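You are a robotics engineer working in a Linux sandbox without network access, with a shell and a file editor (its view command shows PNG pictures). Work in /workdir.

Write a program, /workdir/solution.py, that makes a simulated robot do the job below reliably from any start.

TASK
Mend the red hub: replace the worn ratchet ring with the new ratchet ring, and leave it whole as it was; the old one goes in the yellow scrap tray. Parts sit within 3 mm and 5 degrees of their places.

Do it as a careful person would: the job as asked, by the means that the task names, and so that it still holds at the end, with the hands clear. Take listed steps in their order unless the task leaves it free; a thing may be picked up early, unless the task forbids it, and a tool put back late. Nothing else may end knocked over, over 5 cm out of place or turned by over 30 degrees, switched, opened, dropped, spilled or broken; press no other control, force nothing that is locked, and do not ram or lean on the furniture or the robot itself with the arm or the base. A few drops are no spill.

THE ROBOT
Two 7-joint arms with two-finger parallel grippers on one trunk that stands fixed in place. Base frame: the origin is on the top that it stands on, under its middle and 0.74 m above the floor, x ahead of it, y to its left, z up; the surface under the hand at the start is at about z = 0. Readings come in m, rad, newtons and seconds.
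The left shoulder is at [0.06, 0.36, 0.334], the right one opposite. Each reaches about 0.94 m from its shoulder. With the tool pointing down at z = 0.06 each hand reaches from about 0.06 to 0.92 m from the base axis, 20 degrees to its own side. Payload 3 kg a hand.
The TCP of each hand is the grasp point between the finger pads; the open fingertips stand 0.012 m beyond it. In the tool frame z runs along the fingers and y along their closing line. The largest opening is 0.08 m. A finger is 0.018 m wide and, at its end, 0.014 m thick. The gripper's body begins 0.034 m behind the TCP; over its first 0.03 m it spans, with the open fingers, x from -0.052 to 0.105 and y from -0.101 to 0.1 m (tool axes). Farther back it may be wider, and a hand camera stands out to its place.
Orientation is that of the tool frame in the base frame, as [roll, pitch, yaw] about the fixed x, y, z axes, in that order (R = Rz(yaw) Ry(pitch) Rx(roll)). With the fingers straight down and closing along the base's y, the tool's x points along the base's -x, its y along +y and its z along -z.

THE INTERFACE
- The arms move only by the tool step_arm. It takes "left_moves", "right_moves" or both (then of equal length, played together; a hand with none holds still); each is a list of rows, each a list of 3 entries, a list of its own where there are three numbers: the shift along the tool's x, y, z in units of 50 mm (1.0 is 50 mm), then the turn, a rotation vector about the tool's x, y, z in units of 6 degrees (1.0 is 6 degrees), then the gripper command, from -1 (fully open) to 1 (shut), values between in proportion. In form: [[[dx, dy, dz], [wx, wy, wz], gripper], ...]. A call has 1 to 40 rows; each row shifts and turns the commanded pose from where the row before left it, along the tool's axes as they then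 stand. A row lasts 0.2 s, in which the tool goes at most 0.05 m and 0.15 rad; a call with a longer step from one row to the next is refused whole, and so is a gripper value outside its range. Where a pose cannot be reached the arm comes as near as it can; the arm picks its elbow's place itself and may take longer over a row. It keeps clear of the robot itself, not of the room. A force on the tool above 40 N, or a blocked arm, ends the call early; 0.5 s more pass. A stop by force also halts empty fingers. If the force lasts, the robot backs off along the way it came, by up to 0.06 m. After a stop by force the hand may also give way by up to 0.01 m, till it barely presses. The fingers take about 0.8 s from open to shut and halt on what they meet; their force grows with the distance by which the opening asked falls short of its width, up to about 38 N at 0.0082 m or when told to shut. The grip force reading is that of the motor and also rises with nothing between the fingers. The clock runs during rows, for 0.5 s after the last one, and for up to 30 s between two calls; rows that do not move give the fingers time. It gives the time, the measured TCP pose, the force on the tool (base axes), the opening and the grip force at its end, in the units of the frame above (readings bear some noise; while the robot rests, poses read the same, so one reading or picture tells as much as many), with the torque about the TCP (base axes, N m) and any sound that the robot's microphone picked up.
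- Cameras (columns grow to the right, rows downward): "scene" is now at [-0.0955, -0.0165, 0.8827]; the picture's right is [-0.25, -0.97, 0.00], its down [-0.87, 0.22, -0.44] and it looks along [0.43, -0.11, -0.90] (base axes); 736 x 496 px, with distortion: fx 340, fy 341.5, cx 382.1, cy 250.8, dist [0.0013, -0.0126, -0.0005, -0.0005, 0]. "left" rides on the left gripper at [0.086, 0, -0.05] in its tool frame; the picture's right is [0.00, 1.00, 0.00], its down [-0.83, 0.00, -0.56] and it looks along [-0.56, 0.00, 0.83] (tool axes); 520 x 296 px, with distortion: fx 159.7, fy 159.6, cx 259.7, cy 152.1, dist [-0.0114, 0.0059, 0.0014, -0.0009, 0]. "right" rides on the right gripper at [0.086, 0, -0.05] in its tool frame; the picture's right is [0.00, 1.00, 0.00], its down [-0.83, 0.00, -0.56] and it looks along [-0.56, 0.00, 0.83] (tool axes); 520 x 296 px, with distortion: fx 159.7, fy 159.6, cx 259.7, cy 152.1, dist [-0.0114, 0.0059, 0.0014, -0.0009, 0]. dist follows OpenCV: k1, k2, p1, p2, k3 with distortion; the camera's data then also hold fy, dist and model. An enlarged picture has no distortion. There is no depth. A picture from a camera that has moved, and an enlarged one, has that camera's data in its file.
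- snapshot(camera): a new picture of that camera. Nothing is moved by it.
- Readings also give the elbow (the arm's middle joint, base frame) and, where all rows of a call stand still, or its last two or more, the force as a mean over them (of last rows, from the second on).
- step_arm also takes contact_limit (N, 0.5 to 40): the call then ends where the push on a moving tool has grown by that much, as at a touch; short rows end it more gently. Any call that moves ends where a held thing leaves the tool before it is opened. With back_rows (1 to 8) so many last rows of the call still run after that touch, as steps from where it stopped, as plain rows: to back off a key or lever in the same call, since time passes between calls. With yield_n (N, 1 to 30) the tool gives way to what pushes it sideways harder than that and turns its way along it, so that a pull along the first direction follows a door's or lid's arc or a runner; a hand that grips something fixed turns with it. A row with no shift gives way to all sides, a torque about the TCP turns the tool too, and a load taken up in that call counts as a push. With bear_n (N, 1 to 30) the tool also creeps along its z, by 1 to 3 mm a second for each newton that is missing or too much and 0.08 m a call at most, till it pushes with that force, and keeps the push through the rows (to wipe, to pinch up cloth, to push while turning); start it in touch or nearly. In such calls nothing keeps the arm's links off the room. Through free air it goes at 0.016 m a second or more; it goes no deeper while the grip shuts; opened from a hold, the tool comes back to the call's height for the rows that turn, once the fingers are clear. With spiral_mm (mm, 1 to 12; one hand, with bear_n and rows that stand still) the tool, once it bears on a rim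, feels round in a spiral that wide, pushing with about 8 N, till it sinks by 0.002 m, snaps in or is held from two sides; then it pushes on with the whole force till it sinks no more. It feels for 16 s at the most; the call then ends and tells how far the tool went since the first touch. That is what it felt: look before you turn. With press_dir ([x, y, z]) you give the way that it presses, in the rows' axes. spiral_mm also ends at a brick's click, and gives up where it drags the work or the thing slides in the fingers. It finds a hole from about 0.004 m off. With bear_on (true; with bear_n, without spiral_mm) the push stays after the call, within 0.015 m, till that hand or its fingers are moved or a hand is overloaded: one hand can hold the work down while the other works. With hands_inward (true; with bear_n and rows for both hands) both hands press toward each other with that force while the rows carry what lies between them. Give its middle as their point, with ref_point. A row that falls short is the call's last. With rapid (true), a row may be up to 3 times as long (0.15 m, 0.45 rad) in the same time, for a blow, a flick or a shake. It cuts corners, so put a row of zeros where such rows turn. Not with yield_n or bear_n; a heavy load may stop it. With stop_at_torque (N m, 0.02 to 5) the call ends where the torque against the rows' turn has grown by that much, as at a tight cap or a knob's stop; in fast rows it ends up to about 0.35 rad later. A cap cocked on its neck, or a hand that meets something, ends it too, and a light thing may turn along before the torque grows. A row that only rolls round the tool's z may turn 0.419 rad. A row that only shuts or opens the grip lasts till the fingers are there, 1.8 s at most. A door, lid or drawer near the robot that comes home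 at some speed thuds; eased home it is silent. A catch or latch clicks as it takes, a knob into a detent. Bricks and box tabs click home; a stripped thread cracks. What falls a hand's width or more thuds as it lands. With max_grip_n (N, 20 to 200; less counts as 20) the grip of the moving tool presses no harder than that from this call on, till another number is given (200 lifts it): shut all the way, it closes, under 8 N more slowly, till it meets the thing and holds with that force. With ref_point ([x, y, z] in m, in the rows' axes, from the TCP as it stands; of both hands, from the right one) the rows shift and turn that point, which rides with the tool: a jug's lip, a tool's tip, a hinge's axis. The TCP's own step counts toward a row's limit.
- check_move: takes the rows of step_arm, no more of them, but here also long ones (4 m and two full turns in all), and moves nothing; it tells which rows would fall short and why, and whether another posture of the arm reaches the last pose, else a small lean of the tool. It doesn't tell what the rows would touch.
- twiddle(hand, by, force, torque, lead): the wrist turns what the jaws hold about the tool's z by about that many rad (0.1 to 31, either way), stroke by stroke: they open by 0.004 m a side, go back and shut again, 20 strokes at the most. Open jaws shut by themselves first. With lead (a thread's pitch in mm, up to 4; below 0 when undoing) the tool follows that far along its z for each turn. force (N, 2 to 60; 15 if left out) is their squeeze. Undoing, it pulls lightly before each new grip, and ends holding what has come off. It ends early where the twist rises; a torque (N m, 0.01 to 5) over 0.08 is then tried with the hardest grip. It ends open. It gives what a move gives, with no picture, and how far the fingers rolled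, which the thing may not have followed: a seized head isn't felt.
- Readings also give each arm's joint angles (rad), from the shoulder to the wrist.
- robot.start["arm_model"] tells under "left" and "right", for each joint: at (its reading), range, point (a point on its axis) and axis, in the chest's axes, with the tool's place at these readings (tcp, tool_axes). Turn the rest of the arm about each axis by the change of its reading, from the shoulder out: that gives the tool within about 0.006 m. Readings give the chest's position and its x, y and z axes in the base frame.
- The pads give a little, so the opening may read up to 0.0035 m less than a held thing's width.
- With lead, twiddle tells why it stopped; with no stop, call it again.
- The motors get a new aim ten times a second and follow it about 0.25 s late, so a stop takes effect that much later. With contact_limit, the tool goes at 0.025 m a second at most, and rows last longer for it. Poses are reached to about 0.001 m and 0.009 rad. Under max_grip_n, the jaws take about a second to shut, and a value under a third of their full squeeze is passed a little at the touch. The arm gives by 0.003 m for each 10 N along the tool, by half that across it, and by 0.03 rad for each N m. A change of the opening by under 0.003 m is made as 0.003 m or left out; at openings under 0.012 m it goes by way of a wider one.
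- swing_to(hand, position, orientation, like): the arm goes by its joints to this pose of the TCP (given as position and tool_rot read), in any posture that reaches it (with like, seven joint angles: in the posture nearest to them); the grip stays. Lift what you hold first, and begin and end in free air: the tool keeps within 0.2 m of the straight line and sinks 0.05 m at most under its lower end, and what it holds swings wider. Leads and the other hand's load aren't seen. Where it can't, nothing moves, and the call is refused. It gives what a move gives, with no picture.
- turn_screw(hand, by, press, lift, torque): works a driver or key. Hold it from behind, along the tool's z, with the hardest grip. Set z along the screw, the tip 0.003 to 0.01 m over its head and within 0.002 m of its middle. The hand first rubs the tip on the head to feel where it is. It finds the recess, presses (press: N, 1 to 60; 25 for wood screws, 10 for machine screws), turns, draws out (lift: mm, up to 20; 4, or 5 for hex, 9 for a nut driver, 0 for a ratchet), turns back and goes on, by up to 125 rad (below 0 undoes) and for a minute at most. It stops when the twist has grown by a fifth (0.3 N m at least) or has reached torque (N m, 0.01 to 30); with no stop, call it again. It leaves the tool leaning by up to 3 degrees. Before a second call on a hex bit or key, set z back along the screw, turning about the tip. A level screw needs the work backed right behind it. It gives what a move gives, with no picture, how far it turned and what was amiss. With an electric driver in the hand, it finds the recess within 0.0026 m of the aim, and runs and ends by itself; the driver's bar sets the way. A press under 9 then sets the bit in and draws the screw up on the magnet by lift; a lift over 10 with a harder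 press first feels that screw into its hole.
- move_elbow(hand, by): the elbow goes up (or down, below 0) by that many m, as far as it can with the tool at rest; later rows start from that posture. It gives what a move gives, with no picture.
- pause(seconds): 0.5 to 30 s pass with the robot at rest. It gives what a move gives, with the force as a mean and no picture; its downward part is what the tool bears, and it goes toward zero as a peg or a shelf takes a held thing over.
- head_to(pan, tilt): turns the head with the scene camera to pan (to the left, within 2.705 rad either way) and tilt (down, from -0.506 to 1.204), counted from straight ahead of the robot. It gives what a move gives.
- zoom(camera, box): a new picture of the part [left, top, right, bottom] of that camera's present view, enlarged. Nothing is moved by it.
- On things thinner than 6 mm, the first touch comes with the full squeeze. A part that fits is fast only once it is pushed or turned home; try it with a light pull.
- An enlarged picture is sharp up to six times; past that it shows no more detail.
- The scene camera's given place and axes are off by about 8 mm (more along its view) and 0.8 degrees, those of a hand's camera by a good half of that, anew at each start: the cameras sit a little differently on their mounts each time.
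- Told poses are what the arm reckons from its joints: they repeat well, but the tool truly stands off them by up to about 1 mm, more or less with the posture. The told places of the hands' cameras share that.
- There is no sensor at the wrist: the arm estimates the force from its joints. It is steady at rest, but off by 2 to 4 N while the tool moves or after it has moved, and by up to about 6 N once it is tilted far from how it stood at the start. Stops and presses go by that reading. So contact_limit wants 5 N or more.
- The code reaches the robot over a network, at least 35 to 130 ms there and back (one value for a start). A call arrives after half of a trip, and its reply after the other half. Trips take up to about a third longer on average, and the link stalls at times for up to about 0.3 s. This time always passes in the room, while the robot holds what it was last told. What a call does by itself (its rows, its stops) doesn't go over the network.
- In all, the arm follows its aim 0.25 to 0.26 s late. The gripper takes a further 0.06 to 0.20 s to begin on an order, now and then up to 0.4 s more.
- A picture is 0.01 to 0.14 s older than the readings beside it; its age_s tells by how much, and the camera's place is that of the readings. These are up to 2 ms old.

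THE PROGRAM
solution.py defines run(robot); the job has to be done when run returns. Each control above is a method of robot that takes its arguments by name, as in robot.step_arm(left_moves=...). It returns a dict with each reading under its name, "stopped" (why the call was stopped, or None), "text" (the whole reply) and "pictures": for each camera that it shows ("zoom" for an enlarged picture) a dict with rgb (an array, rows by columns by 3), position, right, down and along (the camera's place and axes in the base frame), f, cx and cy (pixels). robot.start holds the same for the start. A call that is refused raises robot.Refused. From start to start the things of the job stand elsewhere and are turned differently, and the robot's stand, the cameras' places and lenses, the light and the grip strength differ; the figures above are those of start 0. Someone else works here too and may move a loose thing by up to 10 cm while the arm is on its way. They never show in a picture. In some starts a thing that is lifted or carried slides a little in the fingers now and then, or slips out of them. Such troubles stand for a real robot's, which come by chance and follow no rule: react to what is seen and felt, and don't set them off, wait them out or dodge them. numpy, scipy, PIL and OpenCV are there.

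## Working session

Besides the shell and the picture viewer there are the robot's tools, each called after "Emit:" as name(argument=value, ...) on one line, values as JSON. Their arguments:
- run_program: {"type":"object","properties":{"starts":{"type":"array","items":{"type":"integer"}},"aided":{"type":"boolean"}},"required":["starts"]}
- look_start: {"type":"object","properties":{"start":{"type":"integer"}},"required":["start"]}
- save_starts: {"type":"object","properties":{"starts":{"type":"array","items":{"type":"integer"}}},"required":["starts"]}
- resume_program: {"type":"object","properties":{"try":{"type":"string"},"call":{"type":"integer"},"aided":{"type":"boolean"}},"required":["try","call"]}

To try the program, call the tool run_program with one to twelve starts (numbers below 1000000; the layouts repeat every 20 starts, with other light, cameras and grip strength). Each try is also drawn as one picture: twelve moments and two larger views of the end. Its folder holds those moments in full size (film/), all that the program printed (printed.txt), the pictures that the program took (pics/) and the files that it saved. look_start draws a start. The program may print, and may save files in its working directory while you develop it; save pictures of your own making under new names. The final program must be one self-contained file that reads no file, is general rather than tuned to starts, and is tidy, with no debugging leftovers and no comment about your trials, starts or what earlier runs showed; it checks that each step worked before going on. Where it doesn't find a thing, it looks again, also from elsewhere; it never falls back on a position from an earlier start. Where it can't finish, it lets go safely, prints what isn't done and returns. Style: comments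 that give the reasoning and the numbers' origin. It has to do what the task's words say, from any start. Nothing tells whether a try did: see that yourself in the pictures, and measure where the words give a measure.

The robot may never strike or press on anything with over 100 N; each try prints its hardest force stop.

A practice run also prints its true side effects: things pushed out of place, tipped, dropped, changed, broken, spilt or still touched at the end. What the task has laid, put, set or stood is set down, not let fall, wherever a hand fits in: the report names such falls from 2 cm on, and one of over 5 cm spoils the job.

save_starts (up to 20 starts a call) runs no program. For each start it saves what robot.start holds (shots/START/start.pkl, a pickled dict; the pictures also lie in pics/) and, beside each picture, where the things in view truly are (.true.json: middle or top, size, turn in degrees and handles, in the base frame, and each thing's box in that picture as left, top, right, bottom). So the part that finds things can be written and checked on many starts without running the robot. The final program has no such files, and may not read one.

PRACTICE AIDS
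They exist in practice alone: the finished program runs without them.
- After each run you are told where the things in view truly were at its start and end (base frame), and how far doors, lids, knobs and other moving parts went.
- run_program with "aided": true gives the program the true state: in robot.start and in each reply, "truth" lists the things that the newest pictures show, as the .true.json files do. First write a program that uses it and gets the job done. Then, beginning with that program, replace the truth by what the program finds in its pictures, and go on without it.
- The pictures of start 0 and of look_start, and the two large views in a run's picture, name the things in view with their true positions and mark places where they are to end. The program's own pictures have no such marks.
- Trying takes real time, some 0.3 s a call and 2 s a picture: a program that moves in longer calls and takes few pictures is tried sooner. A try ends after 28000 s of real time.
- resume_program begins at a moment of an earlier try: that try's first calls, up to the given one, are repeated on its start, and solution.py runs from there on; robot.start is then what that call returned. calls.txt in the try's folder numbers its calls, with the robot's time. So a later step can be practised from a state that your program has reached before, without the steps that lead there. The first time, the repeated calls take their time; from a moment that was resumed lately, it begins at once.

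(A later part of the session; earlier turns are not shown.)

View /workdir/m.png

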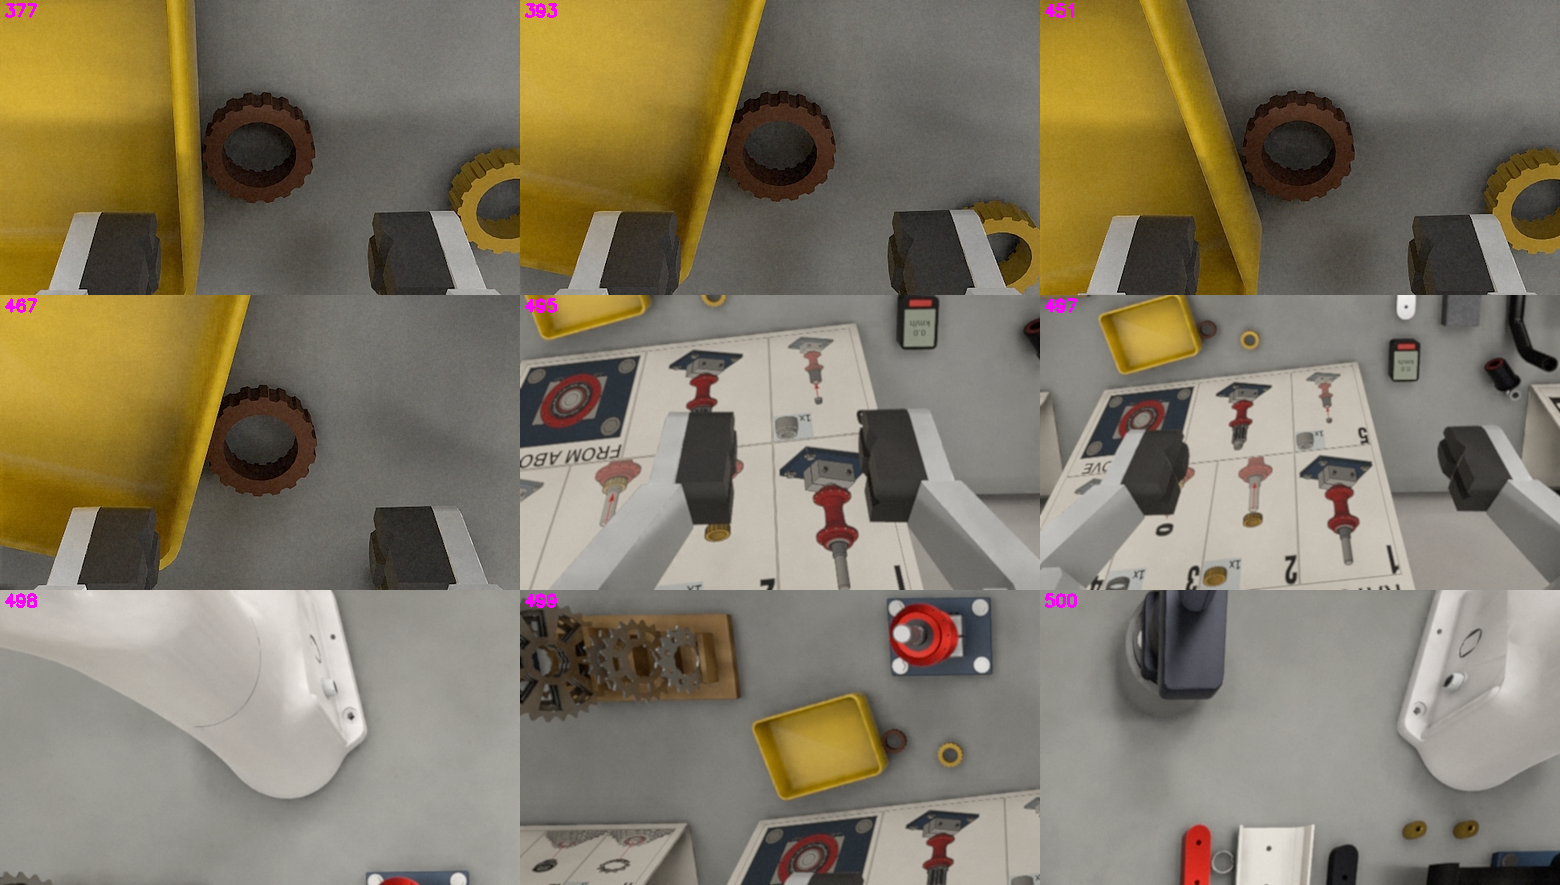

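```bash
cd /workdir && wc -l src/*.py && cat src/a_head.py src/b_geometry.py src/f_bench.py
```

```text
   34 src/a_head.py
   68 src/b_geometry.py
  161 src/c_edges.py
  166 src/d_parts.py
  271 src/e_arm.py
  257 src/f_bench.py
  100 src/g_grips.py
  492 src/h_job.py
  406 src/i_job2.py
 1955 total
"""Mend the red hub: change its worn ratchet ring for the new one.

The service leaflet gives the order on the upright axle: ratchet ring, spring,
freehub body, end cap. Cap, body and spring are stood on the bench, the worn
ring is laid in the scrap tray, and the hub is built up again with the new ring.

Every place comes from this run's pictures. Each part is measured just before it
is gripped, in the fingers before it is set down, and again where it was left.
A part that is not where it should be is searched for, and stood up if need be.

Lengths are in metres and angles in radians, unless mm or degrees are named.
"""
import collections
import contextlib
import functools
import itertools
import traceback  #D

import cv2
import numpy as np
from numpy.linalg import inv, norm
from scipy.ndimage import binary_opening, distance_transform_edt
from scipy.spatial.transform import Rotation

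MM = 0.001
DEG = np.pi / 180


class Trouble(Exception):
    """A step did not work out. The job looks again and goes on from what it sees."""


class Stuck(Exception):
    """The job cannot go on."""


# ---------------------------------------------------------------- poses
# A pose is a 4 x 4 matrix that takes a thing's own coordinates to the base's.

def frame(axes=np.eye(3), origin=(0, 0, 0)):
    pose = np.eye(4)
    pose[:3, :3], pose[:3, 3] = axes, origin
    return pose


def shift(x=0.0, y=0.0, z=0.0):
    return frame(origin=(x, y, z))


def turn(x=0.0, y=0.0, z=0.0):
    return frame(cv2.Rodrigues(np.array([x, y, z], float))[0])


def nudge(six):
    """The pose for three shifts and a rotation vector."""
    return shift(*six[:3]) @ turn(*six[3:])


def carry(pose, points):
    return np.asarray(points) @ pose[:3, :3].T + pose[:3, 3]


def rotvec(pose):
    return Rotation.from_matrix(pose[:3, :3]).as_rotvec()


def gap(a, b):
    """The distance and the angle between two poses."""
    return norm(a[:3, 3] - b[:3, 3]), norm(rotvec(inv(a) @ b))


def between(a, b, share):
    """The pose that lies this share of the straight way from a to b."""
    pose = a @ turn(*rotvec(inv(a) @ b) * share)
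    pose[:3, 3] += (b[:3, 3] - a[:3, 3]) * share
    return pose


def hand_down(place, yaw=0.0, tilt=0.0):
    """Fingers down. At yaw 0 the camera is on the robot's side of the hand and
    looks ahead; a positive tilt lifts it so that it looks more steeply down."""
    return shift(*place) @ turn(z=yaw) @ turn(y=np.pi + tilt)


def lean(pose):
    """The angle between a pose's z axis and the vertical."""
    return np.arccos(np.clip(pose[2, 2], -1, 1))


def grid(*axes):
    return np.stack(np.meshgrid(*axes, indexing="ij"), -1).reshape(-1, len(axes))


def span(half, step):
    """Even steps from -half to half, with 0 among them."""
    count = int(round(half / step))
    return np.arange(-count, count + 1) * step


def ring_of(radius, z, count=24):
    angle = np.linspace(0, 2 * np.pi, count, endpoint=False)
    return np.c_[radius * np.cos(angle), radius * np.sin(angle), np.full(count, z)]


# ---------------------------------------------------------------- the bench
# The cameras give no depth, but wherever a picture shows bare bench, the whole
# line of sight to it is free. Pictures from several sides thus carve out a map
# of the greatest height that anything can have at each place.

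CELL = 4 * MM
CORNER = np.array([-0.1, -0.8])
CELLS = (225, 400)
LEVELS = np.array([2, 6, 10, 15, 21, 27, 33, 40, 50, 65, 80, 100, 120, 140, 160,
                   180, 200, 230, 260, 290, 330]) * MM
PLACES = (CORNER + grid(*map(np.arange, CELLS)) * CELL).reshape(*CELLS, 2)


def cell_of(points):
    cells = np.rint((np.asarray(points)[..., :2] - CORNER) / CELL).astype(int)
    return tuple(np.moveaxis(np.clip(cells, 0, np.array(CELLS) - 1), -1, 0))


def away_from(place):
    return norm(PLACES - place[:2], axis=2)


def disc(radius):
    return cv2.getStructuringElement(cv2.MORPH_ELLIPSE, (2 * int(round(radius)) + 1,) * 2)


def laid_out(view, image, z):
    """An image of this view, laid onto the map's cells at the height z."""
    lens = np.array([[view.focal, 0, view.middle[0]], [0, view.focal, view.middle[1]], [0, 0, 1]])
    cells = [[0, CELL, CORNER[0]], [CELL, 0, CORNER[1]], [0, 0, z], [0, 0, 1]]
    return cv2.warpPerspective(image.astype(np.float32), lens @ inv(view.camera)[:3] @ cells,
                               CELLS[::-1], flags=cv2.INTER_LINEAR | cv2.WARP_INVERSE_MAP)


def mean_of(views, images, z, fewest=1):
    """The mean of the images over those views that show each cell, or over the fewest."""
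    count = sum(laid_out(view, np.ones(view.rgb.shape[:2]), z) for view in views)
    return sum(laid_out(*pair, z) for pair in zip(views, images)) / np.maximum(count, fewest)


def blobs(image, radius):
    """How much more a map has within this radius of each cell than just outside it."""
    inner = np.pad(disc(radius / CELL), 4)
    outer = disc(radius / CELL + 4) - np.pad(disc(radius / CELL + 1), 3)
    return cv2.filter2D(image, -1, inner / inner.sum() - outer / outer.sum())


def changed(view, before):
    """1 where a picture differs from an earlier one taken from about the same pose."""
    height, width = view.rgb.shape[:2]
    pixels = grid(np.arange(height), np.arange(width))[:, ::-1].reshape(height, width, 2)
    pixels = before.project(view.on_level(pixels, 0))
    # Pictures lag the readings, which shifts them by a few pixels; the exposure varies too.
    window = cv2.createHanningWindow((width, height), cv2.CV_32F)
    lag = cv2.phaseCorrelate(view.slope.copy(), sample(before.slope, pixels), window)[0]
    pixels += np.clip(lag, -5, 5)
    earlier = sample(before.smooth, pixels)
    earlier *= np.median((view.smooth + 0.01) / (earlier + 0.01), axis=(0, 1))
    # Against the range of each pixel's neighbours, as edges never match exactly.
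    high, low = cv2.dilate(earlier, disc(1)), cv2.erode(earlier, disc(1))
    over = np.maximum(view.smooth - high, low - view.smooth) - 0.5 * (high - low)
    return (over.max(2) / 0.04 - 0.5).clip(0, 1) * before.holds(pixels, 3)


def views_of(stations):
    return [view for views in stations.values() for view in views]


def peaks(image, apart, least):
    """The places of a map's highest values, best first and this far apart."""
    image = image.copy()
    while image.max() > least:
        place = PLACES[np.unravel_index(image.argmax(), CELLS)]
        image[away_from(place) < apart] = 0
        yield place


def plain(view, lenience=1):
    """Where a picture has no edges. Shadows are soft and do not count."""
    slope = cv2.GaussianBlur(view.slope, (0, 0), 1.0)
    return slope < lenience * (2.2 * view.grain + 0.003)


def bench_grey(views):
    """The commonest colour of plain surfaces in views from above is the bench's."""
    colours = np.vstack([view.smooth[plain(view)] ** 2 + 0.01 for view in views])
    counts, bins = np.histogram(colours[:, 1], np.arange(0.1, 1, 0.04))
    return np.median(colours[abs(colours[:, 1] - bins[counts.argmax()] - 0.02) < 0.04], axis=0)


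def bare(view, known=None):
    """Where a picture shows the bench itself: large plain patches of its grey, or
    (given the cells known to be bare) plain patches that mostly lie on those."""
    tint = (view.smooth ** 2 + 0.01) / view.grey
    light = tint.mean(2)
    grey = (abs(tint / light[..., None] - 1).max(2) < 0.1) & (light > 0.15) & (light < 1.3)
    # Opened, so that no patch leaks into a grey thing through a gap in its outline.
    patches = cv2.morphologyEx((plain(view) & grey).astype(np.uint8), cv2.MORPH_OPEN, disc(2))
    count, labels, stats, _ = cv2.connectedComponentsWithStats(patches, connectivity=4)
    good = np.zeros(count, bool)
    for label in np.flatnonzero(stats[1:, cv2.CC_STAT_AREA] > 0.015 * labels.size) + 1:
        inside = labels == label
        if known is None:
            good[label] = 0.7 < np.median(light[inside]) < 1.15
        else:
            good[label] = known[cell_of(view.on_level(np.argwhere(inside)[::20, ::-1], 0))].mean() > 0.6
    return good[labels]


def stereo(stations):
    """For each level and cell, how well the fine detail round it matches between the
    stations' pictures: up to 1 where a surface lies there, about 0 elsewhere."""
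    def detail(view):
        fine, coarse = (cv2.GaussianBlur(view.smooth, (0, 0), blur) for blur in (1.2, 5))
        return np.dstack([fine - coarse, np.ones(fine.shape[:2])])

    def around(image):
        return cv2.GaussianBlur(image.astype(np.float32), (0, 0), 12 * MM / CELL)

    stations = [[(view, detail(view)) for view in views] for views in stations]
    matches = []
    for z in LEVELS:
        laid = np.array([sum(laid_out(*pair, z) for pair in station) for station in stations])
        seen = laid[..., 3:] > 0.99
        laid, count = laid[..., :3] / np.maximum(laid[..., 3:], 1) * seen, seen.sum((0, 3))
        own = (laid ** 2).sum((0, 3))
        shared = (laid.sum(0) ** 2).sum(2) - own
        matches.append(around(shared) / (around(own * (count - 1)) + 2e-4) * (count > 2))
    return np.array(matches)


class Tray:
    """The yellow tray: the pose of its middle on the bench, and its half sides."""

    def __init__(self, pose, half):
        self.pose, self.half = pose, half

    @classmethod
    def find(cls, views):
        """The largest yellow patch, if it fills a rectangle large enough for the job."""
        yellow = mean_of(views, [coloured(view, "gold") for view in views], TRAY_RIM) > 0.55
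        yellow = cv2.morphologyEx(yellow.astype(np.uint8), cv2.MORPH_OPEN, disc(5))
        outlines = cv2.findContours(yellow, cv2.RETR_EXTERNAL, cv2.CHAIN_APPROX_NONE)[0]
        if not outlines:
            return None
        outline = max(outlines, key=cv2.contourArea)
        middle, sides, angle = cv2.minAreaRect(outline[:, 0, ::-1].astype(np.float32))
        if min(sides) * CELL < 0.06 or cv2.contourArea(outline) < 0.7 * np.prod(sides):
            return None
        return cls(shift(*(CORNER + np.array(middle) * CELL)) @ turn(z=angle * DEG),
                   (np.array(sides) + 1) * CELL / 2)

    def depth(self, places):
        """How far inside the rim's outer edge these places lie."""
        local = (np.asarray(places)[..., :2] - self.pose[:2, 3]) @ self.pose[:2, :2]
        return (self.half - abs(local)).min(-1)


class Bench:
    def __init__(self, bases):
        self.free = np.zeros((len(LEVELS), *CELLS), bool)
        self.matched = np.full(CELLS, LEVELS[-1])       # heights by stereo, where it is clear
        self.bases = bases      # of the arms, whose shaded white can pass for the bench
        self.hub = None         # pose of the hub's axis on the bench
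        self.tray = None

    def carve(self, view, mask, above=0.0, cells=True):
        """The lines of sight through this mask are free down to the height above."""
        for free, z in zip(self.free, LEVELS):
            if above <= z < view.camera[2, 3] - 0.03:
                free |= (laid_out(view, mask, z) > 0.9) & cells

    def survey(self, stations):
        """Start the map afresh. The plate and the tray are of known height, so
        their colours tell of free space too (near them: leaflets have colours also)."""
        views = views_of(stations)
        self.free[:] = False
        self.tray = Tray.find(views)
        for view in views:
            self.carve(view, bare(view))
            self.carve(view, coloured(view, "blue"), PLATE_TOP, away_from(self.hub[:3, 3]) < 0.1)
            if self.tray:
                self.carve(view, coloured(view, "gold"), TRAY_RIM, self.tray.depth(PLACES) > -0.03)
        # Carving leaves a steep roof over flat things. Stereo shows their true tops;
        # the highest level that matches at all well counts, with 8 mm to spare.
        carved = self.heights()
        matches = stereo(stations.values()) * (LEVELS[:, None, None] <= carved + 10 * MM)
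        best = matches.max(0)
        tops = (LEVELS[:, None, None] * (matches > 0.5 * best)).max(0) + 8 * MM
        # A plain patch has nothing to match. It is taken to rise gently from its border.
        away, border = distance_transform_edt((best < 0.35) | (carved == 0), CELL, return_indices=True)
        self.matched = np.where(away < 0.04, tops[tuple(border)] + away, LEVELS[-1])

    def refine(self, view):
        """A close-up trims the outlines that the survey left too wide."""
        if view.camera[2, 2] < -np.cos(45 * DEG):
            self.carve(view, bare(view, self.free[0]))

    def forget(self, place, radius):
        """What stood here is a part, and parts are kept track of one by one."""
        self.free[:, away_from(place) < radius] = True

    def heights(self, parts=(), likely=False):
        """The greatest height that anything may have in each cell, or else the likely one."""
        # Things stand on the bench: what floats over two free levels is only unseen.
        clear = self.free[:-1] & self.free[1:]
        heights = np.where(clear.any(0), np.r_[0, LEVELS[1:]][clear.argmax(0)], LEVELS[-1])
        if likely:
            heights = np.minimum(heights, self.matched)
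        # Any real thing leaves a patch; a line one cell wide is the rim of a shadow.
        heights = heights * binary_opening(heights > 0, np.ones((2, 2)))
        for base in self.bases:
            heights[away_from(base) < 0.09] = LEVELS[-1]
        if self.tray:
            depth = self.tray.depth(PLACES)
            heights[depth > 0] = TRAY_RIM
            heights[depth > 8 * MM] = TRAY_FLOOR
        if self.hub is not None:
            # Over its flange the hub's own shape is known better than the carving shows it.
            out = away_from(self.hub[:3, 3])
            top = np.select([out < 12 * MM, out < 22 * MM], [0.177, 0.161], 0.12)
            heights = np.where(out < 0.032, top, heights)
            heights = np.where((out >= 0.032) & (out < 0.06), np.minimum(heights, 0.12), heights)
        for part in parts:
            corners = carry(part.pose, part.corners())
            outline = cv2.convexHull(np.transpose(cell_of(corners))[:, ::-1].astype(np.int32))
            covered = cv2.fillConvexPoly(np.zeros(CELLS, np.uint8), outline, 1) > 0
            heights[covered] = np.maximum(heights[covered], corners[:, 2].max())
        return heights.astype(np.float32)


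class Room:
    """Tells whether the arm fits in. The fingers are placed to the millimetre and
    move slowly near things, so they get a smaller margin than hand and wrist."""

    def __init__(self, heights, finger_margin, margin):
        self.for_fingers = cv2.dilate(heights, disc(finger_margin / CELL)) - 0.5 * MM
        self.for_hand = cv2.dilate(heights, disc(margin / CELL))
        self.for_hand += np.where(self.for_hand > 0, margin / 2, SKIM - 0.5 * MM)

    def overlap(self, fingers=np.zeros((0, 3)), hand=np.zeros((0, 3))):
        """How deep each of these points lies in things; 0 for those that are clear."""
        return np.r_[self.for_fingers[cell_of(fingers)] - fingers[:, 2],
                     self.for_hand[cell_of(hand)] - hand[:, 2]].clip(0)


def hub_likeness(views):
    """For each cell, how like the hub's axis it looks: a red flange that ends where
    it should, high over a blue plate. Flat drawings of it fail by their parallax."""
    def share(colour, radius, z):
        kernel = disc(radius / CELL) - np.pad(disc(radius / CELL - 1), 1)
        seen = mean_of(views, [coloured(view, colour) for view in views], z)
        return cv2.filter2D(seen, -1, kernel / kernel.sum())
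    flange = share("red", 24 * MM, 0.108) - share("red", 40 * MM, 0.108)
    return np.sqrt(flange.clip(0) * share("blue", 40 * MM, PLATE_TOP).clip(0))
```

```bash
cd /workdir && cat src/g_grips.py
```

```text
# ---------------------------------------------------------------- grips

SPINS = np.array(sorted(range(-165, 181, 15), key=abs)) * DEG      # the least turn first
TILTS = np.radians([0, 15, -15, 30, -28, 45, 55])   # the last three are too much for the axle
SLACK = 12 * MM         # the fingers open this much wider than a part
STANDING = 30 * DEG     # a part that leans less is gripped along its axis


def useful_grips(part, pose):
    """Families of grips from which the part can be stood up or put on the axle, the
    best first. A grip is a tool pose, and the hand's tilt for setting the part down."""
    if lean(pose) > STANDING:
        return [turning_grips(part, pose)]
    return [end_grips(part, pose), *(carrying_grips(part, pose, tilt) for tilt in TILTS[1:4])]


def spare_grips(part, pose):
    """Families of grips that get the part out of a cramped place. The pads are
    18 mm wide, so they may take it a little off their middle."""
    return [[grip for aside in (0, 4 * MM, -4 * MM) for grip in carrying_grips(part, pose, tilt, aside)]
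            for tilt in TILTS]


def end_grips(part, pose):
    """Grips along the part's axis, from above."""
    return [(pose @ hand_down((0, 0, part.hold), spin), 0.0) for spin in SPINS]


def turning_grips(part, pose):
    """Grips that take a fallen part across its axis, so that tilting the hand
    stands it up. Near the bench the hand can tilt from about -30 to 55 degrees,
    so a part that is upside down is first laid on its side. Best first."""
    axis, fallen = pose[:3, 2], lean(pose)
    goal = 90 * DEG if fallen > 130 * DEG else 0.0
    # On its side a narrow ring stays up only if it is put down nearly square.
    allowed = 12 * DEG if goal else part.topples - 12 * DEG
    bearings = SPINS[::2] if fallen > 172 * DEG else [np.arctan2(axis[1], axis[0])]
    middle = (pose @ part.middle)[:3, 3]
    grips = []
    for bearing, way, tilt in itertools.product(bearings, (1, -1), np.arange(-33, 58, 3) * DEG):
        if way * tilt < -20 * DEG:
            continue
        tool = hand_down(middle, bearing + (way < 0) * np.pi, tilt)
        for short in np.arange(0, allowed, 3 * DEG):
            last = tilt - way * (fallen - goal - short)
            grip = place_pads(part, pose, tool, last) if -36 * DEG < last < 64 * DEG else None
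            if grip is not None:
                grips.append((short + 0.1 * max(abs(tilt), abs(last)), grip, last))
                break
    return [grip[1:] for grip in sorted(grips, key=lambda grip: grip[0])]


def carrying_grips(part, pose, tilt, aside=0.0):
    """Grips from all sides with the hand at this tilt, that keep the part as it lies."""
    middle = (pose @ part.middle)[:3, 3]
    tools = [place_pads(part, pose, hand_down(middle, yaw, tilt), tilt, aside) for yaw in SPINS]
    return sorted([(tool, tilt) for tool in tools if tool is not None],
                  key=lambda grip: round(abs(grip[0][:3, 1] @ pose[:3, 2]) * 4))


def breadth(part, pose):
    """Of the part at this pose in the tool's frame, along the fingers' closing line."""
    across = abs(pose[1, 2])
    return part.width * np.sqrt(1 - min(across, 1) ** 2) + part.height * across


def place_pads(part, pose, tool, last, aside=0.0):
    """Slide this grip till the pads hold most of the part, while fingers and hand
    stay off the bench both now and at the last tilt. None if they can't."""
    in_hand, corners = inv(tool) @ pose, part.corners()
    slides = grid(span(16 * MM, MM), [0], span(20 * MM, MM))
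    fits = np.ones(len(slides), bool)
    for up in (tool[2, :3], hand_down((0, 0, 0), 0, last)[2, :3]):
        ground = (carry(in_hand, corners) @ up).min()
        lowest = min((FINGER @ up).min() - 1 * MM, (HAND @ up).min() - SKIM)
        fits &= slides @ up + lowest > ground
    # The pads, less their rounded rim, on the part's axis where it is as wide as its grip.
    wall = carry(in_hand, np.linspace(*part.wall, 30)[:, None] * [0, 0, 1]) - slides[:, None]
    held = ((abs(wall[..., 0]) < 8 * MM) & (abs(wall[..., 2] - 3 * MM) < 8 * MM)).mean(1)
    best = [0, 0, 3 * MM] + aside * np.cross(tool[2, :3], [0, 1, 0])
    held = held * np.ptp(part.wall) * fits - 0.05 * norm(wall.mean(1) - best, axis=1)
    return tool @ shift(*slides[held.argmax()]) if held.max() > 4 * MM else None


def resting_poses(part, place, tips):
    """The part on the bench at this place, tipped by these degrees toward all sides."""
    poses = []
    for tipped in np.radians(tips):
        if tipped < 100 * DEG or part.shape not in (RING, SPRING):     # these look the same both ways
            count = max(1, round(np.sin(tipped) * 18 * (1 + (len(tips) == 1))))
            poses += [part.rested(shift(*place) @ turn(z=bearing) @ turn(y=tipped) @ inv(part.middle), 0)
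                      for bearing in np.arange(count) * 2 * np.pi / count]
    return poses


def levelled(pose):
    """The same pose with its z axis straight up."""
    return shift(*pose[:3, 3]) @ turn(z=np.arctan2(pose[1, 0], pose[0, 0]))
```

```bash
cd /workdir && cat src/h_job.py
```

```text
# ---------------------------------------------------------------- the job

# Margins of fingers and hand: on the way, and at a grip where there is more or less room.
WIDE, ROOMY, SNUG, TIGHT = np.array([(20, 24), (8, 24), (4, 8), (0, 8)]) * MM
FAR = 0.25              # nearer to the hub, several of the survey's pictures show each place
ABOVE_HUB = 0.22        # TCP height from which the hub is looked at


class Job:
    def __init__(self, robot):
        self.robot = robot
        self.readings = dict(robot.start)
        self.arms = [Arm(robot, side, self.readings) for side in ("left", "right")]
        self.arm = None         # the arm that is out; the other one is parked
        self.bench = Bench([arm.shoulder for arm in self.arms])
        self.parts = self.cap, self.body, self.spring, self.worn, self.new = make_parts()
        self.new.where = "bench"
        self.hub_yaw = 0.0
        self.wall = 0.6         # no part of an arm goes farther ahead than this
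        self.cap_is_fast = False
        self.first_overview = []
        self.first_survey = self.last_survey = {}
        self.surveyed_around = None
        self.blocked = []       # places that looked bare on the map, but were not

    # Getting about.

    def heights(self, without=None, likely=False):
        return self.bench.heights([part for part in self.parts if part is not without
                                   and part.pose is not None and not on_axle(part)], likely)

    def held(self):
        return next((part for part in self.parts if part.where == "hand"), None)

    def other(self, arm):
        return next(other for other in self.arms if other is not arm)

    def room(self, arm, heights, margins):
        """The parked arm's shoulder bulges 0.14 m to both sides, over the bench."""
        other, barred = self.other(arm), PLACES[..., 0] > self.wall
        for side in (-0.07, 0.07):
            barred |= away_from(other.shoulder + side * other.behind[:3, 1]) < 0.07
        return Room(np.where(barred, np.float32(2), heights), *margins)

    def route(self, start, goal, room):
        """The least height at which the arm can cross from start to goal, and its joint
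        angles along that way: short swings, so that it keeps to what was checked."""
        arm, part = self.arm, self.held()
        load = finger_points(arm.opening)
        if part:
            load = np.vstack([load, carry(part.in_hand, part.corners())])

        def clear(joints):
            tool = arm.forward(joints)[0]
            hand = np.vstack([carry(tool, HAND), arm.link_points(joints)])
            return not room.overlap(carry(tool, load) - [0, 0, 20 * MM], hand).any()

        low, high = sorted((start[2, 3], goal[2, 3]))
        # A far end may be in reach only lower down; then the way slopes.
        for z in np.r_[np.arange(high, 0.56, 0.02), np.arange(high - 0.03, low, -0.03), low]:
            first, last = (shift(z=max(z - pose[2, 3], 0)) @ pose for pose in (start, goal))
            ends = [arm.solve(first), arm.solve(last)]
            if ends[0] is None and gap(arm.tool, first)[0] < MM:
                ends[0] = arm.reading("joint angles")
            if ends[0] is None or ends[1] is None or z > goal[2, 3] and not arm.can_sink(goal, z):
                continue
            sweep = abs(ends[1] - ends[0]) @ [0.8, 0.7, 0.4, 0.5, 0.25, 0.25, 0.12]   # lever arms
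            if all(map(clear, np.linspace(*ends, int(sweep / 0.02) + 2))):
                return z, np.linspace(*ends, int(sweep / 0.4) + 2)[1:]
        return None

    def way_to(self, goal):
        """The routes to goal: direct, or else by way of the open air over the bench's
        middle, or else passing closer to things. None if there is no way."""
        arm = self.arm
        if arm.solve(goal) is not None:
            heights, detours = self.heights(), [[]]
            for z in (ABOVE_HUB, arm.home[2]):      # no higher than need be
                stop = np.r_[arm.home[:2], z]
                first, last = (shift(*stop - pose[:3, 3]) @ pose for pose in (arm.tool, goal))
                plumb = hand_down(stop)
                detours += [plumb], [first, last], [first, plumb], [plumb, last]
            for margins, stops in itertools.product((WIDE, TIGHT), detours):
                room, poses = self.room(arm, heights, margins), [arm.tool, *stops, goal]
                legs = (self.route(*ends, room) for ends in itertools.pairwise(poses))
                legs = list(itertools.takewhile(bool, legs))
                if len(legs) == len(poses) - 1:
                    return legs
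        return None

    def climb(self, z):
        """Straight up to this height. Under the other arm's shoulder the robot halts;
        the hand is above everything on the bench by then, and first moves out sideways."""
        arm = self.arm
        for _ in range(3):
            if z > arm.tool[2, 3] + MM and arm.rise(z - arm.tool[2, 3], 25 * MM):
                return False
            if arm.tool[2, 3] > z - 10 * MM:
                return True
            out = arm.tool[:2, 3] - self.other(arm).shoulder[:2]
            if norm(out) > 0.25 or arm.tool[2, 3] < 0.15:
                break
            arm.step(arm.rows(shift(*0.025 * out / norm(out)) @ arm.tool, 3 * MM), contact_limit=TOUCH)
        return False

    def travel(self, goal):
        """Up, across and down to goal. False if the arm does not get there."""
        arm, legs = self.arm, self.way_to(goal)
        if legs is None:
            return False
        for z, swings in legs:
            if not (self.climb(z) and all(arm.swing(joints) for joints in swings)):
                return False
        if gap(arm.tool, goal)[0] > 5 * MM:
            if not arm.can_go(goal) or arm.step(arm.rows(goal, 25 * MM)):
                return False
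        return gap(arm.tool, goal)[0] < 10 * MM

    def approach(self, tool, opening, part):
        """To the height HOVER over this grip on the bench: quickly as far as it is
        sure to be clear, and from there on by feel."""
        arm, hover = self.arm, shift(z=HOVER) @ tool
        joints = arm.solve(hover)
        depth = self.room(arm, self.heights(without=part), TIGHT).overlap(
            carry(hover, finger_points(opening)),
            np.vstack([carry(hover, HAND), arm.link_points(joints)])).max()
        over = depth + 25 * MM if depth else 0
        if not (self.travel(shift(z=over) @ hover) and arm.can_go(tool)):
            return False
        if self.held() is None:
            arm.open_to(opening)
        if over and arm.lower(hover) > 3 * MM:
            arm.rise(HOVER)
            return False
        return True

    def park(self):
        arm = self.arm
        arm.parked = arm.parked or self.travel(arm.aside) and arm.swing(arm.solve(arm.behind))
        return arm.parked

    def use(self, arm):
        if arm is not self.arm:
            if self.arm and not self.park():
                raise Stuck(f"the {self.arm.side} arm cannot get out of the way")
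            self.arm = arm
        if arm.parked:
            arm.parked = not arm.swing(arm.solve(arm.aside))
        if not arm.pad_views:
            # Over the middle of the bench, with light things behind the black pads.
            for yaw in (0, -0.6, 0.6):
                if self.travel(hand_down(arm.home, yaw, 25 * DEG)) and arm.find_mount():
                    arm.grey = bench_grey(arm.tiles())
                    return
            raise Stuck(f"the {arm.side} camera does not show its own fingers")

    def fitting(self, arm, tools, openings, heights, margins=(ROOMY, TIGHT)):
        """The numbers of those tool poses that the arm can take and has room for."""
        given = set()
        for margin in margins:
            room = self.room(arm, heights, margin)
            for number, (tool, opening) in enumerate(zip(tools, np.resize(openings, len(tools)))):
                fingers = carry(tool, finger_points(opening))
                if number in given or room.overlap(fingers, carry(tool, HAND)).any():
                    continue
                joints = arm.solve(tool)
                if (joints is not None and not room.overlap(hand=arm.link_points(joints)).any()
                        and arm.can_sink(tool, ABOVE_HUB)):
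                    given.add(number)
                    yield number

    def heights_at_axle(self):
        """On the axle the fingers pass close by the hub, as the holds provide."""
        heights = self.heights()
        heights[away_from(self.bench.hub[:3, 3]) < 0.033] = 0.108
        return heights

    def hub_hand(self, z, yaw=0.0):
        return hand_down((*self.bench.hub[:2, 3], z), self.hub_yaw + yaw)

    # Finding things.

    def survey(self, around):
        """Look down on the bench from five sides of this place, and map it."""
        arm, stations = self.arm, {}
        for x, y in around + [(-0.12, 0.13), (0.11, 0.13), (0, 0), (0.11, -0.13), (-0.12, -0.13)]:
            # At a tilt of 18 degrees the tiles reach from the robot's feet to the leaflets.
            # The same poses as at first are preferred, so that the pictures can be compared.
            for yaw in sorted(SPINS[::3], key=lambda yaw: (x, y, yaw) not in self.first_survey):
                tool = hand_down((x, y, 0.48), yaw, 18 * DEG) @ shift(-0.086, 0, 0.05)
                if self.travel(tool):
                    stations[x, y, yaw] = arm.tiles()
                    break
        if not stations:
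            raise Stuck("the arm cannot get over the bench")
        arm.grey = bench_grey(views_of(stations))
        for view in views_of(stations):
            view.grey = arm.grey
        return stations

    def overview(self):
        """The whole bench, as the head's camera sees it while the arms are parked."""
        width, height = self.robot.start["pictures"]["scene"]["rgb"].shape[1::-1]
        box, views = [0.2 * width, 0.15 * height, 0.8 * width, 0.75 * height], []
        for pan in (0, -0.7, 0.7):
            self.robot.head_to(pan=pan, tilt=1.15)
            picture = self.robot.zoom(camera="scene", box=box)["pictures"]["zoom"]
            views.append(View(picture, camera_pose(picture)))
            views[-1].grey = bench_grey(views[-1:])
        return views

    def hub_sightings(self):
        """Places where the head's camera sees something like the hub, best first."""
        self.first_overview = self.overview()
        for view in self.first_overview:
            dbg('scene', [(p, hub_likeness([view])[cell_of(p)]) for p in peaks(hub_likeness([view]), 0.08, 0.1)])  #D
            likeness = hub_likeness([view]) * (PLACES[..., 0] < self.wall - 0.15)
            yield from itertools.islice(peaks(likeness, 0.08, 0.15), 2)

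    def arms_for(self, place):
        """An arm works best about half a metre from its shoulder."""
        return sorted(self.arms, key=lambda arm: abs(norm(place - arm.shoulder[:2]) - 0.5))

    def find_hub(self):
        """Roughly with the head's camera, better from above, and finely close up."""
        for place in self.hub_sightings():
            self.arms = self.arms_for(place)
            self.use(self.arms[0])
            self.first_survey = self.survey(place)
            likeness = hub_likeness(views_of(self.first_survey)) * (away_from(place) < 0.06)
            dbg('survey hub', likeness.max(), PLACES[np.unravel_index(likeness.argmax(), CELLS)])  #D
            if likeness.max() < 0.4:
                continue
            self.surveyed_around = place
            self.bench.hub = shift(*next(peaks(likeness, 0.08, 0)))
            self.bench.survey(self.first_survey)
            tools = [hand_down((*self.bench.hub[:2, 3], AXLE_TOP - PALM), yaw) for yaw in SPINS]
            for number in self.fitting(self.arm, tools, OPEN, self.heights_at_axle()):
                if (self.travel(shift(z=ABOVE_HUB - tools[number][2, 3]) @ tools[number])
                        and self.arm.can_go(tools[number])):
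                    self.hub_yaw = SPINS[number]
                    break
            if self.measure_whole_hub():
                self.wall = self.bench.hub[0, 3] + 0.38     # the room's is 0.44 m behind the hub
                for part in (self.cap, self.body, self.spring, self.worn):
                    part.pose, part.near = self.seat(part), self.bench.hub[:2, 3]
                return
        raise Stuck("no red hub was found")

    def seat(self, part):
        return self.bench.hub @ shift(z=part.seat) @ turn(z=self.hub_yaw)

    def look_at_hub(self, yaw=0.0):
        if not self.travel(self.hub_hand(ABOVE_HUB, yaw)):
            return None
        outline = np.vstack([ring_of(29 * MM, 0.105), ring_of(15 * MM, 0.18)])
        return self.arm.look_at(carry(self.bench.hub, outline), 10 * MM)

    def measure_whole_hub(self):
        """Fit the hub as seen from three sides. That also shows the camera's tilt,
        which the short pads alone leave uncertain by some 0.4 degrees."""
        arm = self.arm
        shape = Shape(HUB.sections[0] / MM,
                      *[(p.shape.sections[0] + [0, p.seat]) / MM for p in (self.body, self.cap)])
        views = [view for view in map(self.look_at_hub, (0.9, -0.9, 0)) if view]
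        if not views:
            return False
        moves = grid(span(12 * MM, MM), span(12 * MM, MM), [0])
        hub, _ = seek(shape, views, [self.bench.hub], moves, [MM, MM, MM, 1e-4], blur=MM)
        edges = [edges_seen(shape, hub, view, None) for view in views]

        def model(numbers):
            mount, pose = arm.told_mount @ nudge(numbers[:6]), shift(*numbers[6:]) @ hub
            return arm.pad_model(mount) + [(view, inv(view.tool @ mount) @ pose, *e)
                                           for view, e in zip(views, edges)]

        error = inv(arm.told_mount) @ arm.mount
        numbers = fit(model, np.r_[error[:3, 3], rotvec(error), 0, 0, 0],
                      MOUNT_SPREAD + [2 * MM] * 3, reaches=(4, 3, 3, 2, 2), prior=np.zeros(9))
        agreement = np.mean([view.agreement(*rest) for view, *rest in model(numbers)[2:]])
        dbg('whole hub', agreement, hub[:3, 3] + numbers[6:], numbers[:6] * 1000, rotvec(error) * 1000)  #D
        if agreement < 0.3:
            return False
        arm.mount = arm.told_mount @ nudge(numbers[:6])
        self.bench.hub = shift(*hub[:3, 3] + numbers[6:])
        for view in views_of(self.first_survey) + views:
            view.camera = view.tool @ arm.mount
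        self.bench.survey(self.first_survey)
        for view in views:
            self.bench.refine(view)
        return True

    def measure_axle(self):
        """The bare axle shows its place best, and from the very posture that threads it."""
        self.use(self.arms[0])
        view = self.look_at_hub()
        if view:
            moves = grid(span(2 * MM, 0.5 * MM), span(2 * MM, 0.5 * MM), [0])
            hub, agreement = seek(HUB, [view], [self.bench.hub], moves, [MM, MM, 0.3 * MM, 1e-4])
            dbg('axle', agreement, hub[:3, 3], (hub - self.bench.hub)[:3, 3] * 1000)  #D
            if agreement > 0.4:
                self.bench.hub = shift(*hub[:3, 3])
                return
        raise Stuck("the axle is not bare")

    def check(self, part, pose, within=10 * MM):
        """Look whether the part is about at this pose on the bench; note how it truly is."""
        view = self.arm.look_at(carry(pose, part.corners()), within + 15 * MM)
        moves = grid(span(within, MM), span(within, MM), [0])
        found, agreement = seek(part.shape, [view], [pose], moves, [MM, MM, 0.2 * MM, 0.3 * DEG],
                                self.bench.hub, blur=0.7 * MM)
        part.pose, part.near = None, pose[:2, 3]
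        if shows(part, found, agreement, [view], least=0.4):
            part.pose = part.afloat(right_way(part, found, [view]))
        return part.pose is not None

    def check_axle(self, part):
        """Look whether the part is on the axle, and whether it sits home there."""
        views = [self.look_at_hub()]
        seat = self.seat(part)
        if not views[0]:
            raise Stuck("the arm cannot get over the hub")
        play = LOOSE * (part is self.cap)
        moves = grid(span(1.5 * MM, 0.5 * MM), span(1.5 * MM, 0.5 * MM), np.arange(-MM, 1.5 * MM + play, MM))
        costs = [0.03 * norm(moves, axis=1) / MM]
        pose, agreement = seek(part.shape, views, [seat], moves, [0.5 * MM] * 3 + [DEG],
                               self.bench.hub, costs)
        off = (pose - seat)[:3, 3]
        dbg('   seat', part.name, off * 1000)  #D
        if (shows(part, pose, agreement, views, self.bench.hub, part.least) and lean(pose) < 3.5 * DEG
                and norm(off[:2]) < 2.5 * MM and -1.5 * MM < off[2] < 1.5 * MM + play):
            part.pose, part.where = shift(*off[:2]) @ seat, "hub"
            return True
        # Not home. It may hang anywhere up the axle, also askew: that takes two views.
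        views += [view for view in [self.look_at_hub(1.2) or self.look_at_hub(-1.2)] if view]
        askew = [turn(*np.array([np.cos(a), np.sin(a)]) * tip * DEG)
                 for tip in (12, 25) for a in np.arange(8) * np.pi / 4]
        guesses = [shift(z=z - part.seat) @ seat @ part.middle @ tipped @ inv(part.middle)
                   for z in np.arange(part.seat + 4 * MM, AXLE_TOP + 5 * MM, 10 * MM)
                   for tipped in [np.eye(4), *askew]]
        moves = grid(span(3 * MM, 1.5 * MM), span(3 * MM, 1.5 * MM), span(5 * MM, MM))
        pose, agreement = seek(part.shape, views, guesses, moves, [MM] * 3 + [3 * DEG],
                               self.bench.hub, blur=0.7 * MM, tries=6)
        found = shows(part, pose, agreement, views, self.bench.hub, part.least)
        part.pose, part.where = (pose, "axle") if found else (None, "bench")
        return found

    def inspect(self, part, place, sides=2, least=0.45):
        """Look whether the part lies at this place, and how."""
        for arm in sorted(self.arms, key=lambda arm: arm is not self.arm):
            views = list(itertools.islice(self.close_ups(arm, place), sides))
            if views:
                return self.identify(part, place, views, least)
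        return False

    def close_ups(self, arm, place):
        """Pictures of this place from different sides, as near as there is room."""
        taken = []
        for z in (0.08, 0.14, 0.22, 0.37):
            # Back from the place, so that it shows 35 degrees off the vertical.
            back = min(0.7 * (z + 0.05) - 0.086, 0.07)
            tools = [shift(*place) @ turn(z=yaw) @ hand_down((-back, 0, z)) for yaw in SPINS]
            for number in self.fitting(arm, tools, OPEN, self.heights(), [ROOMY]):
                tool = tools[number]
                if (any(gap(tool, other)[1] < 70 * DEG for other in taken)
                        or self.hidden(np.r_[place, 0.01], (tool @ arm.mount)[:3, 3])):
                    continue
                self.use(arm)
                if self.travel(tool):
                    arm.open_to(OPEN)
                    view = arm.look_at([[*place, 0.01]], 0.055)
                    self.bench.refine(view)
                    taken.append(tool)
                    yield view

    def hidden(self, point, eye):
        """Whether the hub or a part stands in the line of sight from eye to this point."""
        way = np.linspace(point, eye, 40)[3:]
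        things = [(self.bench.hub, 0.04, 0.18)]
        things += [(part.pose @ part.middle, part.shape.radius + 5 * MM, part.height + 5 * MM)
                   for part in self.parts if part.pose is not None and part.where == "bench"]
        return any(((norm(way[:, :2] - pose[:2, 3], axis=1) < radius) & (way[:, 2] < top)).any()
                   for pose, radius, top in things if norm(point[:2] - pose[:2, 3]) > 0.015)

    def identify(self, part, place, views, least):
        """Fit the part as standing, as lying on its side, and as propped up by something.
        The likelier ways get a head start, as the others fit more by chance. One
        picture tells too little about those. On its side, the body's foot tips it by 4 degrees."""
        ways = [((0, 180), np.arange(0, 21, 2), 0.5, 0.08),
                ((94 if part is self.body else 90,), [-1, 0, 1, 3, 5, 7, 9.5], 3, 0.03),
                ((15, 30, 45, 60, 75, 110, 135, 160), [-0.5, 1.5, 9.5], 4, 0)]
        steps, fits = span(12 * MM, MM), []
        for tips, levels, tipping, head_start in ways if len(views) > 1 else ways[:1]:
            moves, poses = grid(steps, steps, np.array(levels) * MM), resting_poses(part, place, tips)
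            pose, agreement = seek(part.shape, views, poses, moves, [MM, MM, 0.5 * MM, tipping * DEG],
                                   costs=[0.004 * moves[:, 2] / MM] * len(poses), blur=0.3 * MM, tries=8)
            fits.append((agreement + head_start, agreement, pose))
        dbg('   identify', len(views), *['%.2f/%.0f' % (f[1], lean(f[2]) / DEG) for f in fits])  #D
        _, agreement, pose = max(fits, key=lambda entry: entry[0])
        if not shows(part, pose, agreement, views, least=least):
            return False
        pose = right_way(part, pose, views)
        part.pose, part.near = part.afloat(levelled(pose) if lean(pose) < 6 * DEG else pose), place
        part.where = "tray" if part is self.worn and self.in_tray(part) else "bench"
        self.bench.forget((pose @ part.middle)[:3, 3], part.shape.radius + 8 * MM)
        return True

    def find_new_ring(self):
        """Other things are yellow too, but only the ring has the edges of one."""
        def likeness(place):
            near = [view for view in views if view.holds(view.project([*place, 0]), 15)]
            moves = grid(span(8 * MM, MM), span(8 * MM, MM), [0])
            return seek(RING, near, [shift(*place)], moves, [MM, MM, 0.2 * MM, 1e-4])[1] if near else 0

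        for attempt in range(3):
            stations = self.resurvey() if attempt else self.first_survey
            views = views_of(stations)
            yellow = blobs(mean_of(views, [coloured(view, "gold") for view in views], 5 * MM), RING.radius)
            places = itertools.islice(peaks(yellow * (PLACES[..., 0] < self.wall - 0.05), 0.04, 0.03), 15)
            places = sorted(places, key=likeness, reverse=True)
            dbg('ring', [(p, likeness(p)) for p in places[:4]])  #D
            least = 0.7 - 0.25 * attempt
            if any(likeness(place) > least and self.inspect(self.new, place) for place in places[:3]):
                return
        raise Stuck("the new ring was not found")

    def resurvey(self, further=None):
        """Map the bench round the hub anew, or add the bench round a further place."""
        if further is None:
            self.last_survey = self.survey(self.surveyed_around)
        else:
            self.last_survey = self.last_survey | self.survey(further)
        self.bench.survey(self.last_survey)
        for part in self.parts:
            if part.pose is not None and part.where == "bench":
                self.bench.forget((part.pose @ part.middle)[:3, 3], part.shape.radius + 8 * MM)
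        return self.last_survey

    def novelty(self, part, pairs, fewest):
        """For each cell, how much it looks as if the part had come there: a patch of its
        size, best in its colour, that differs between these new and old pictures."""
        news = [changed(view, before) * (0.4 + 0.6 * coloured(view, part.colour)) for view, before in pairs]
        news = mean_of([view for view, _ in pairs], news, part.height / 2, fewest)
        merit = blobs(news, part.shape.radius) * (away_from(self.bench.hub[:3, 3]) > 0.02)
        for other in self.parts:
            if other.pose is not None:
                merit[away_from((other.pose @ other.middle)[:3, 3]) < other.shape.radius + 8 * MM] *= 0.2
        return merit

    def search_bench(self, part):
        """Look closely where the bench has changed since the start, and
        first near where the part was lost. A fallen part rolls some 0.3 m."""
        pairs = [pair for key, views in self.resurvey().items()
                 for pair in zip(views, self.first_survey.get(key, []))]
        if not pairs:
            return False
        merit = self.novelty(part, pairs, 3) / (1 + (away_from(part.near) / 0.3) ** 2)
        merit *= cv2.dilate((self.heights() > 0).astype(np.uint8), disc(2))
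        dbg('likely', part.name, ' '.join('(%.3f,%.3f)%.2f' % (*p, merit[cell_of(p)]) for p in itertools.islice(peaks(merit, 0.03, 0.02), 5)))  #D
        # Print on a leaflet can agree with a part by 0.5, but it has not changed by 0.2.
        return any(self.inspect(part, place, least=max(0.38, 0.7 - merit[cell_of(place)]))
                   for place in itertools.islice(peaks(merit, 0.03, 0.07), 4))

    def search_afar(self, part):
        """Far from the hub, only the head's camera has seen the bench before."""
        self.park()
        merit = self.novelty(part, list(zip(self.overview(), self.first_overview)), 1)
        for place, radius in [(self.bench.hub[:3, 3], FAR)] + [(arm.shoulder, 0.14) for arm in self.arms]:
            merit[away_from(place) < radius] = 0
        dbg('afar', part.name, ' '.join('(%.3f,%.3f)%.2f' % (*p, merit[cell_of(p)]) for p in itertools.islice(peaks(merit, 0.05, 0.02), 5)))  #D
        for place in itertools.islice(peaks(merit * (PLACES[..., 0] < self.wall), 0.05, 0.1), 2):
            middle = np.array([self.surveyed_around[0], np.clip(place[1], -0.5, 0.5)])
            self.use(self.arms_for(place)[0])
            self.resurvey(middle)
            if self.inspect(part, place, least=0.4):
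                return True
        return False

    def search(self, part):
        """First where it was last, unless looking there first has just led nowhere."""
        print(f"looking for the {part.name}")
        looks = [self.search_bench, self.check_axle]
        if on_axle(part) and part.searches % 2 == 0:
            looks.reverse()
        part.searches += 1
        for look in looks + [self.search_afar]:
            self.use(self.arms[0])
            if look(part):
                return
        raise Trouble(f"the {part.name} was not found")
```

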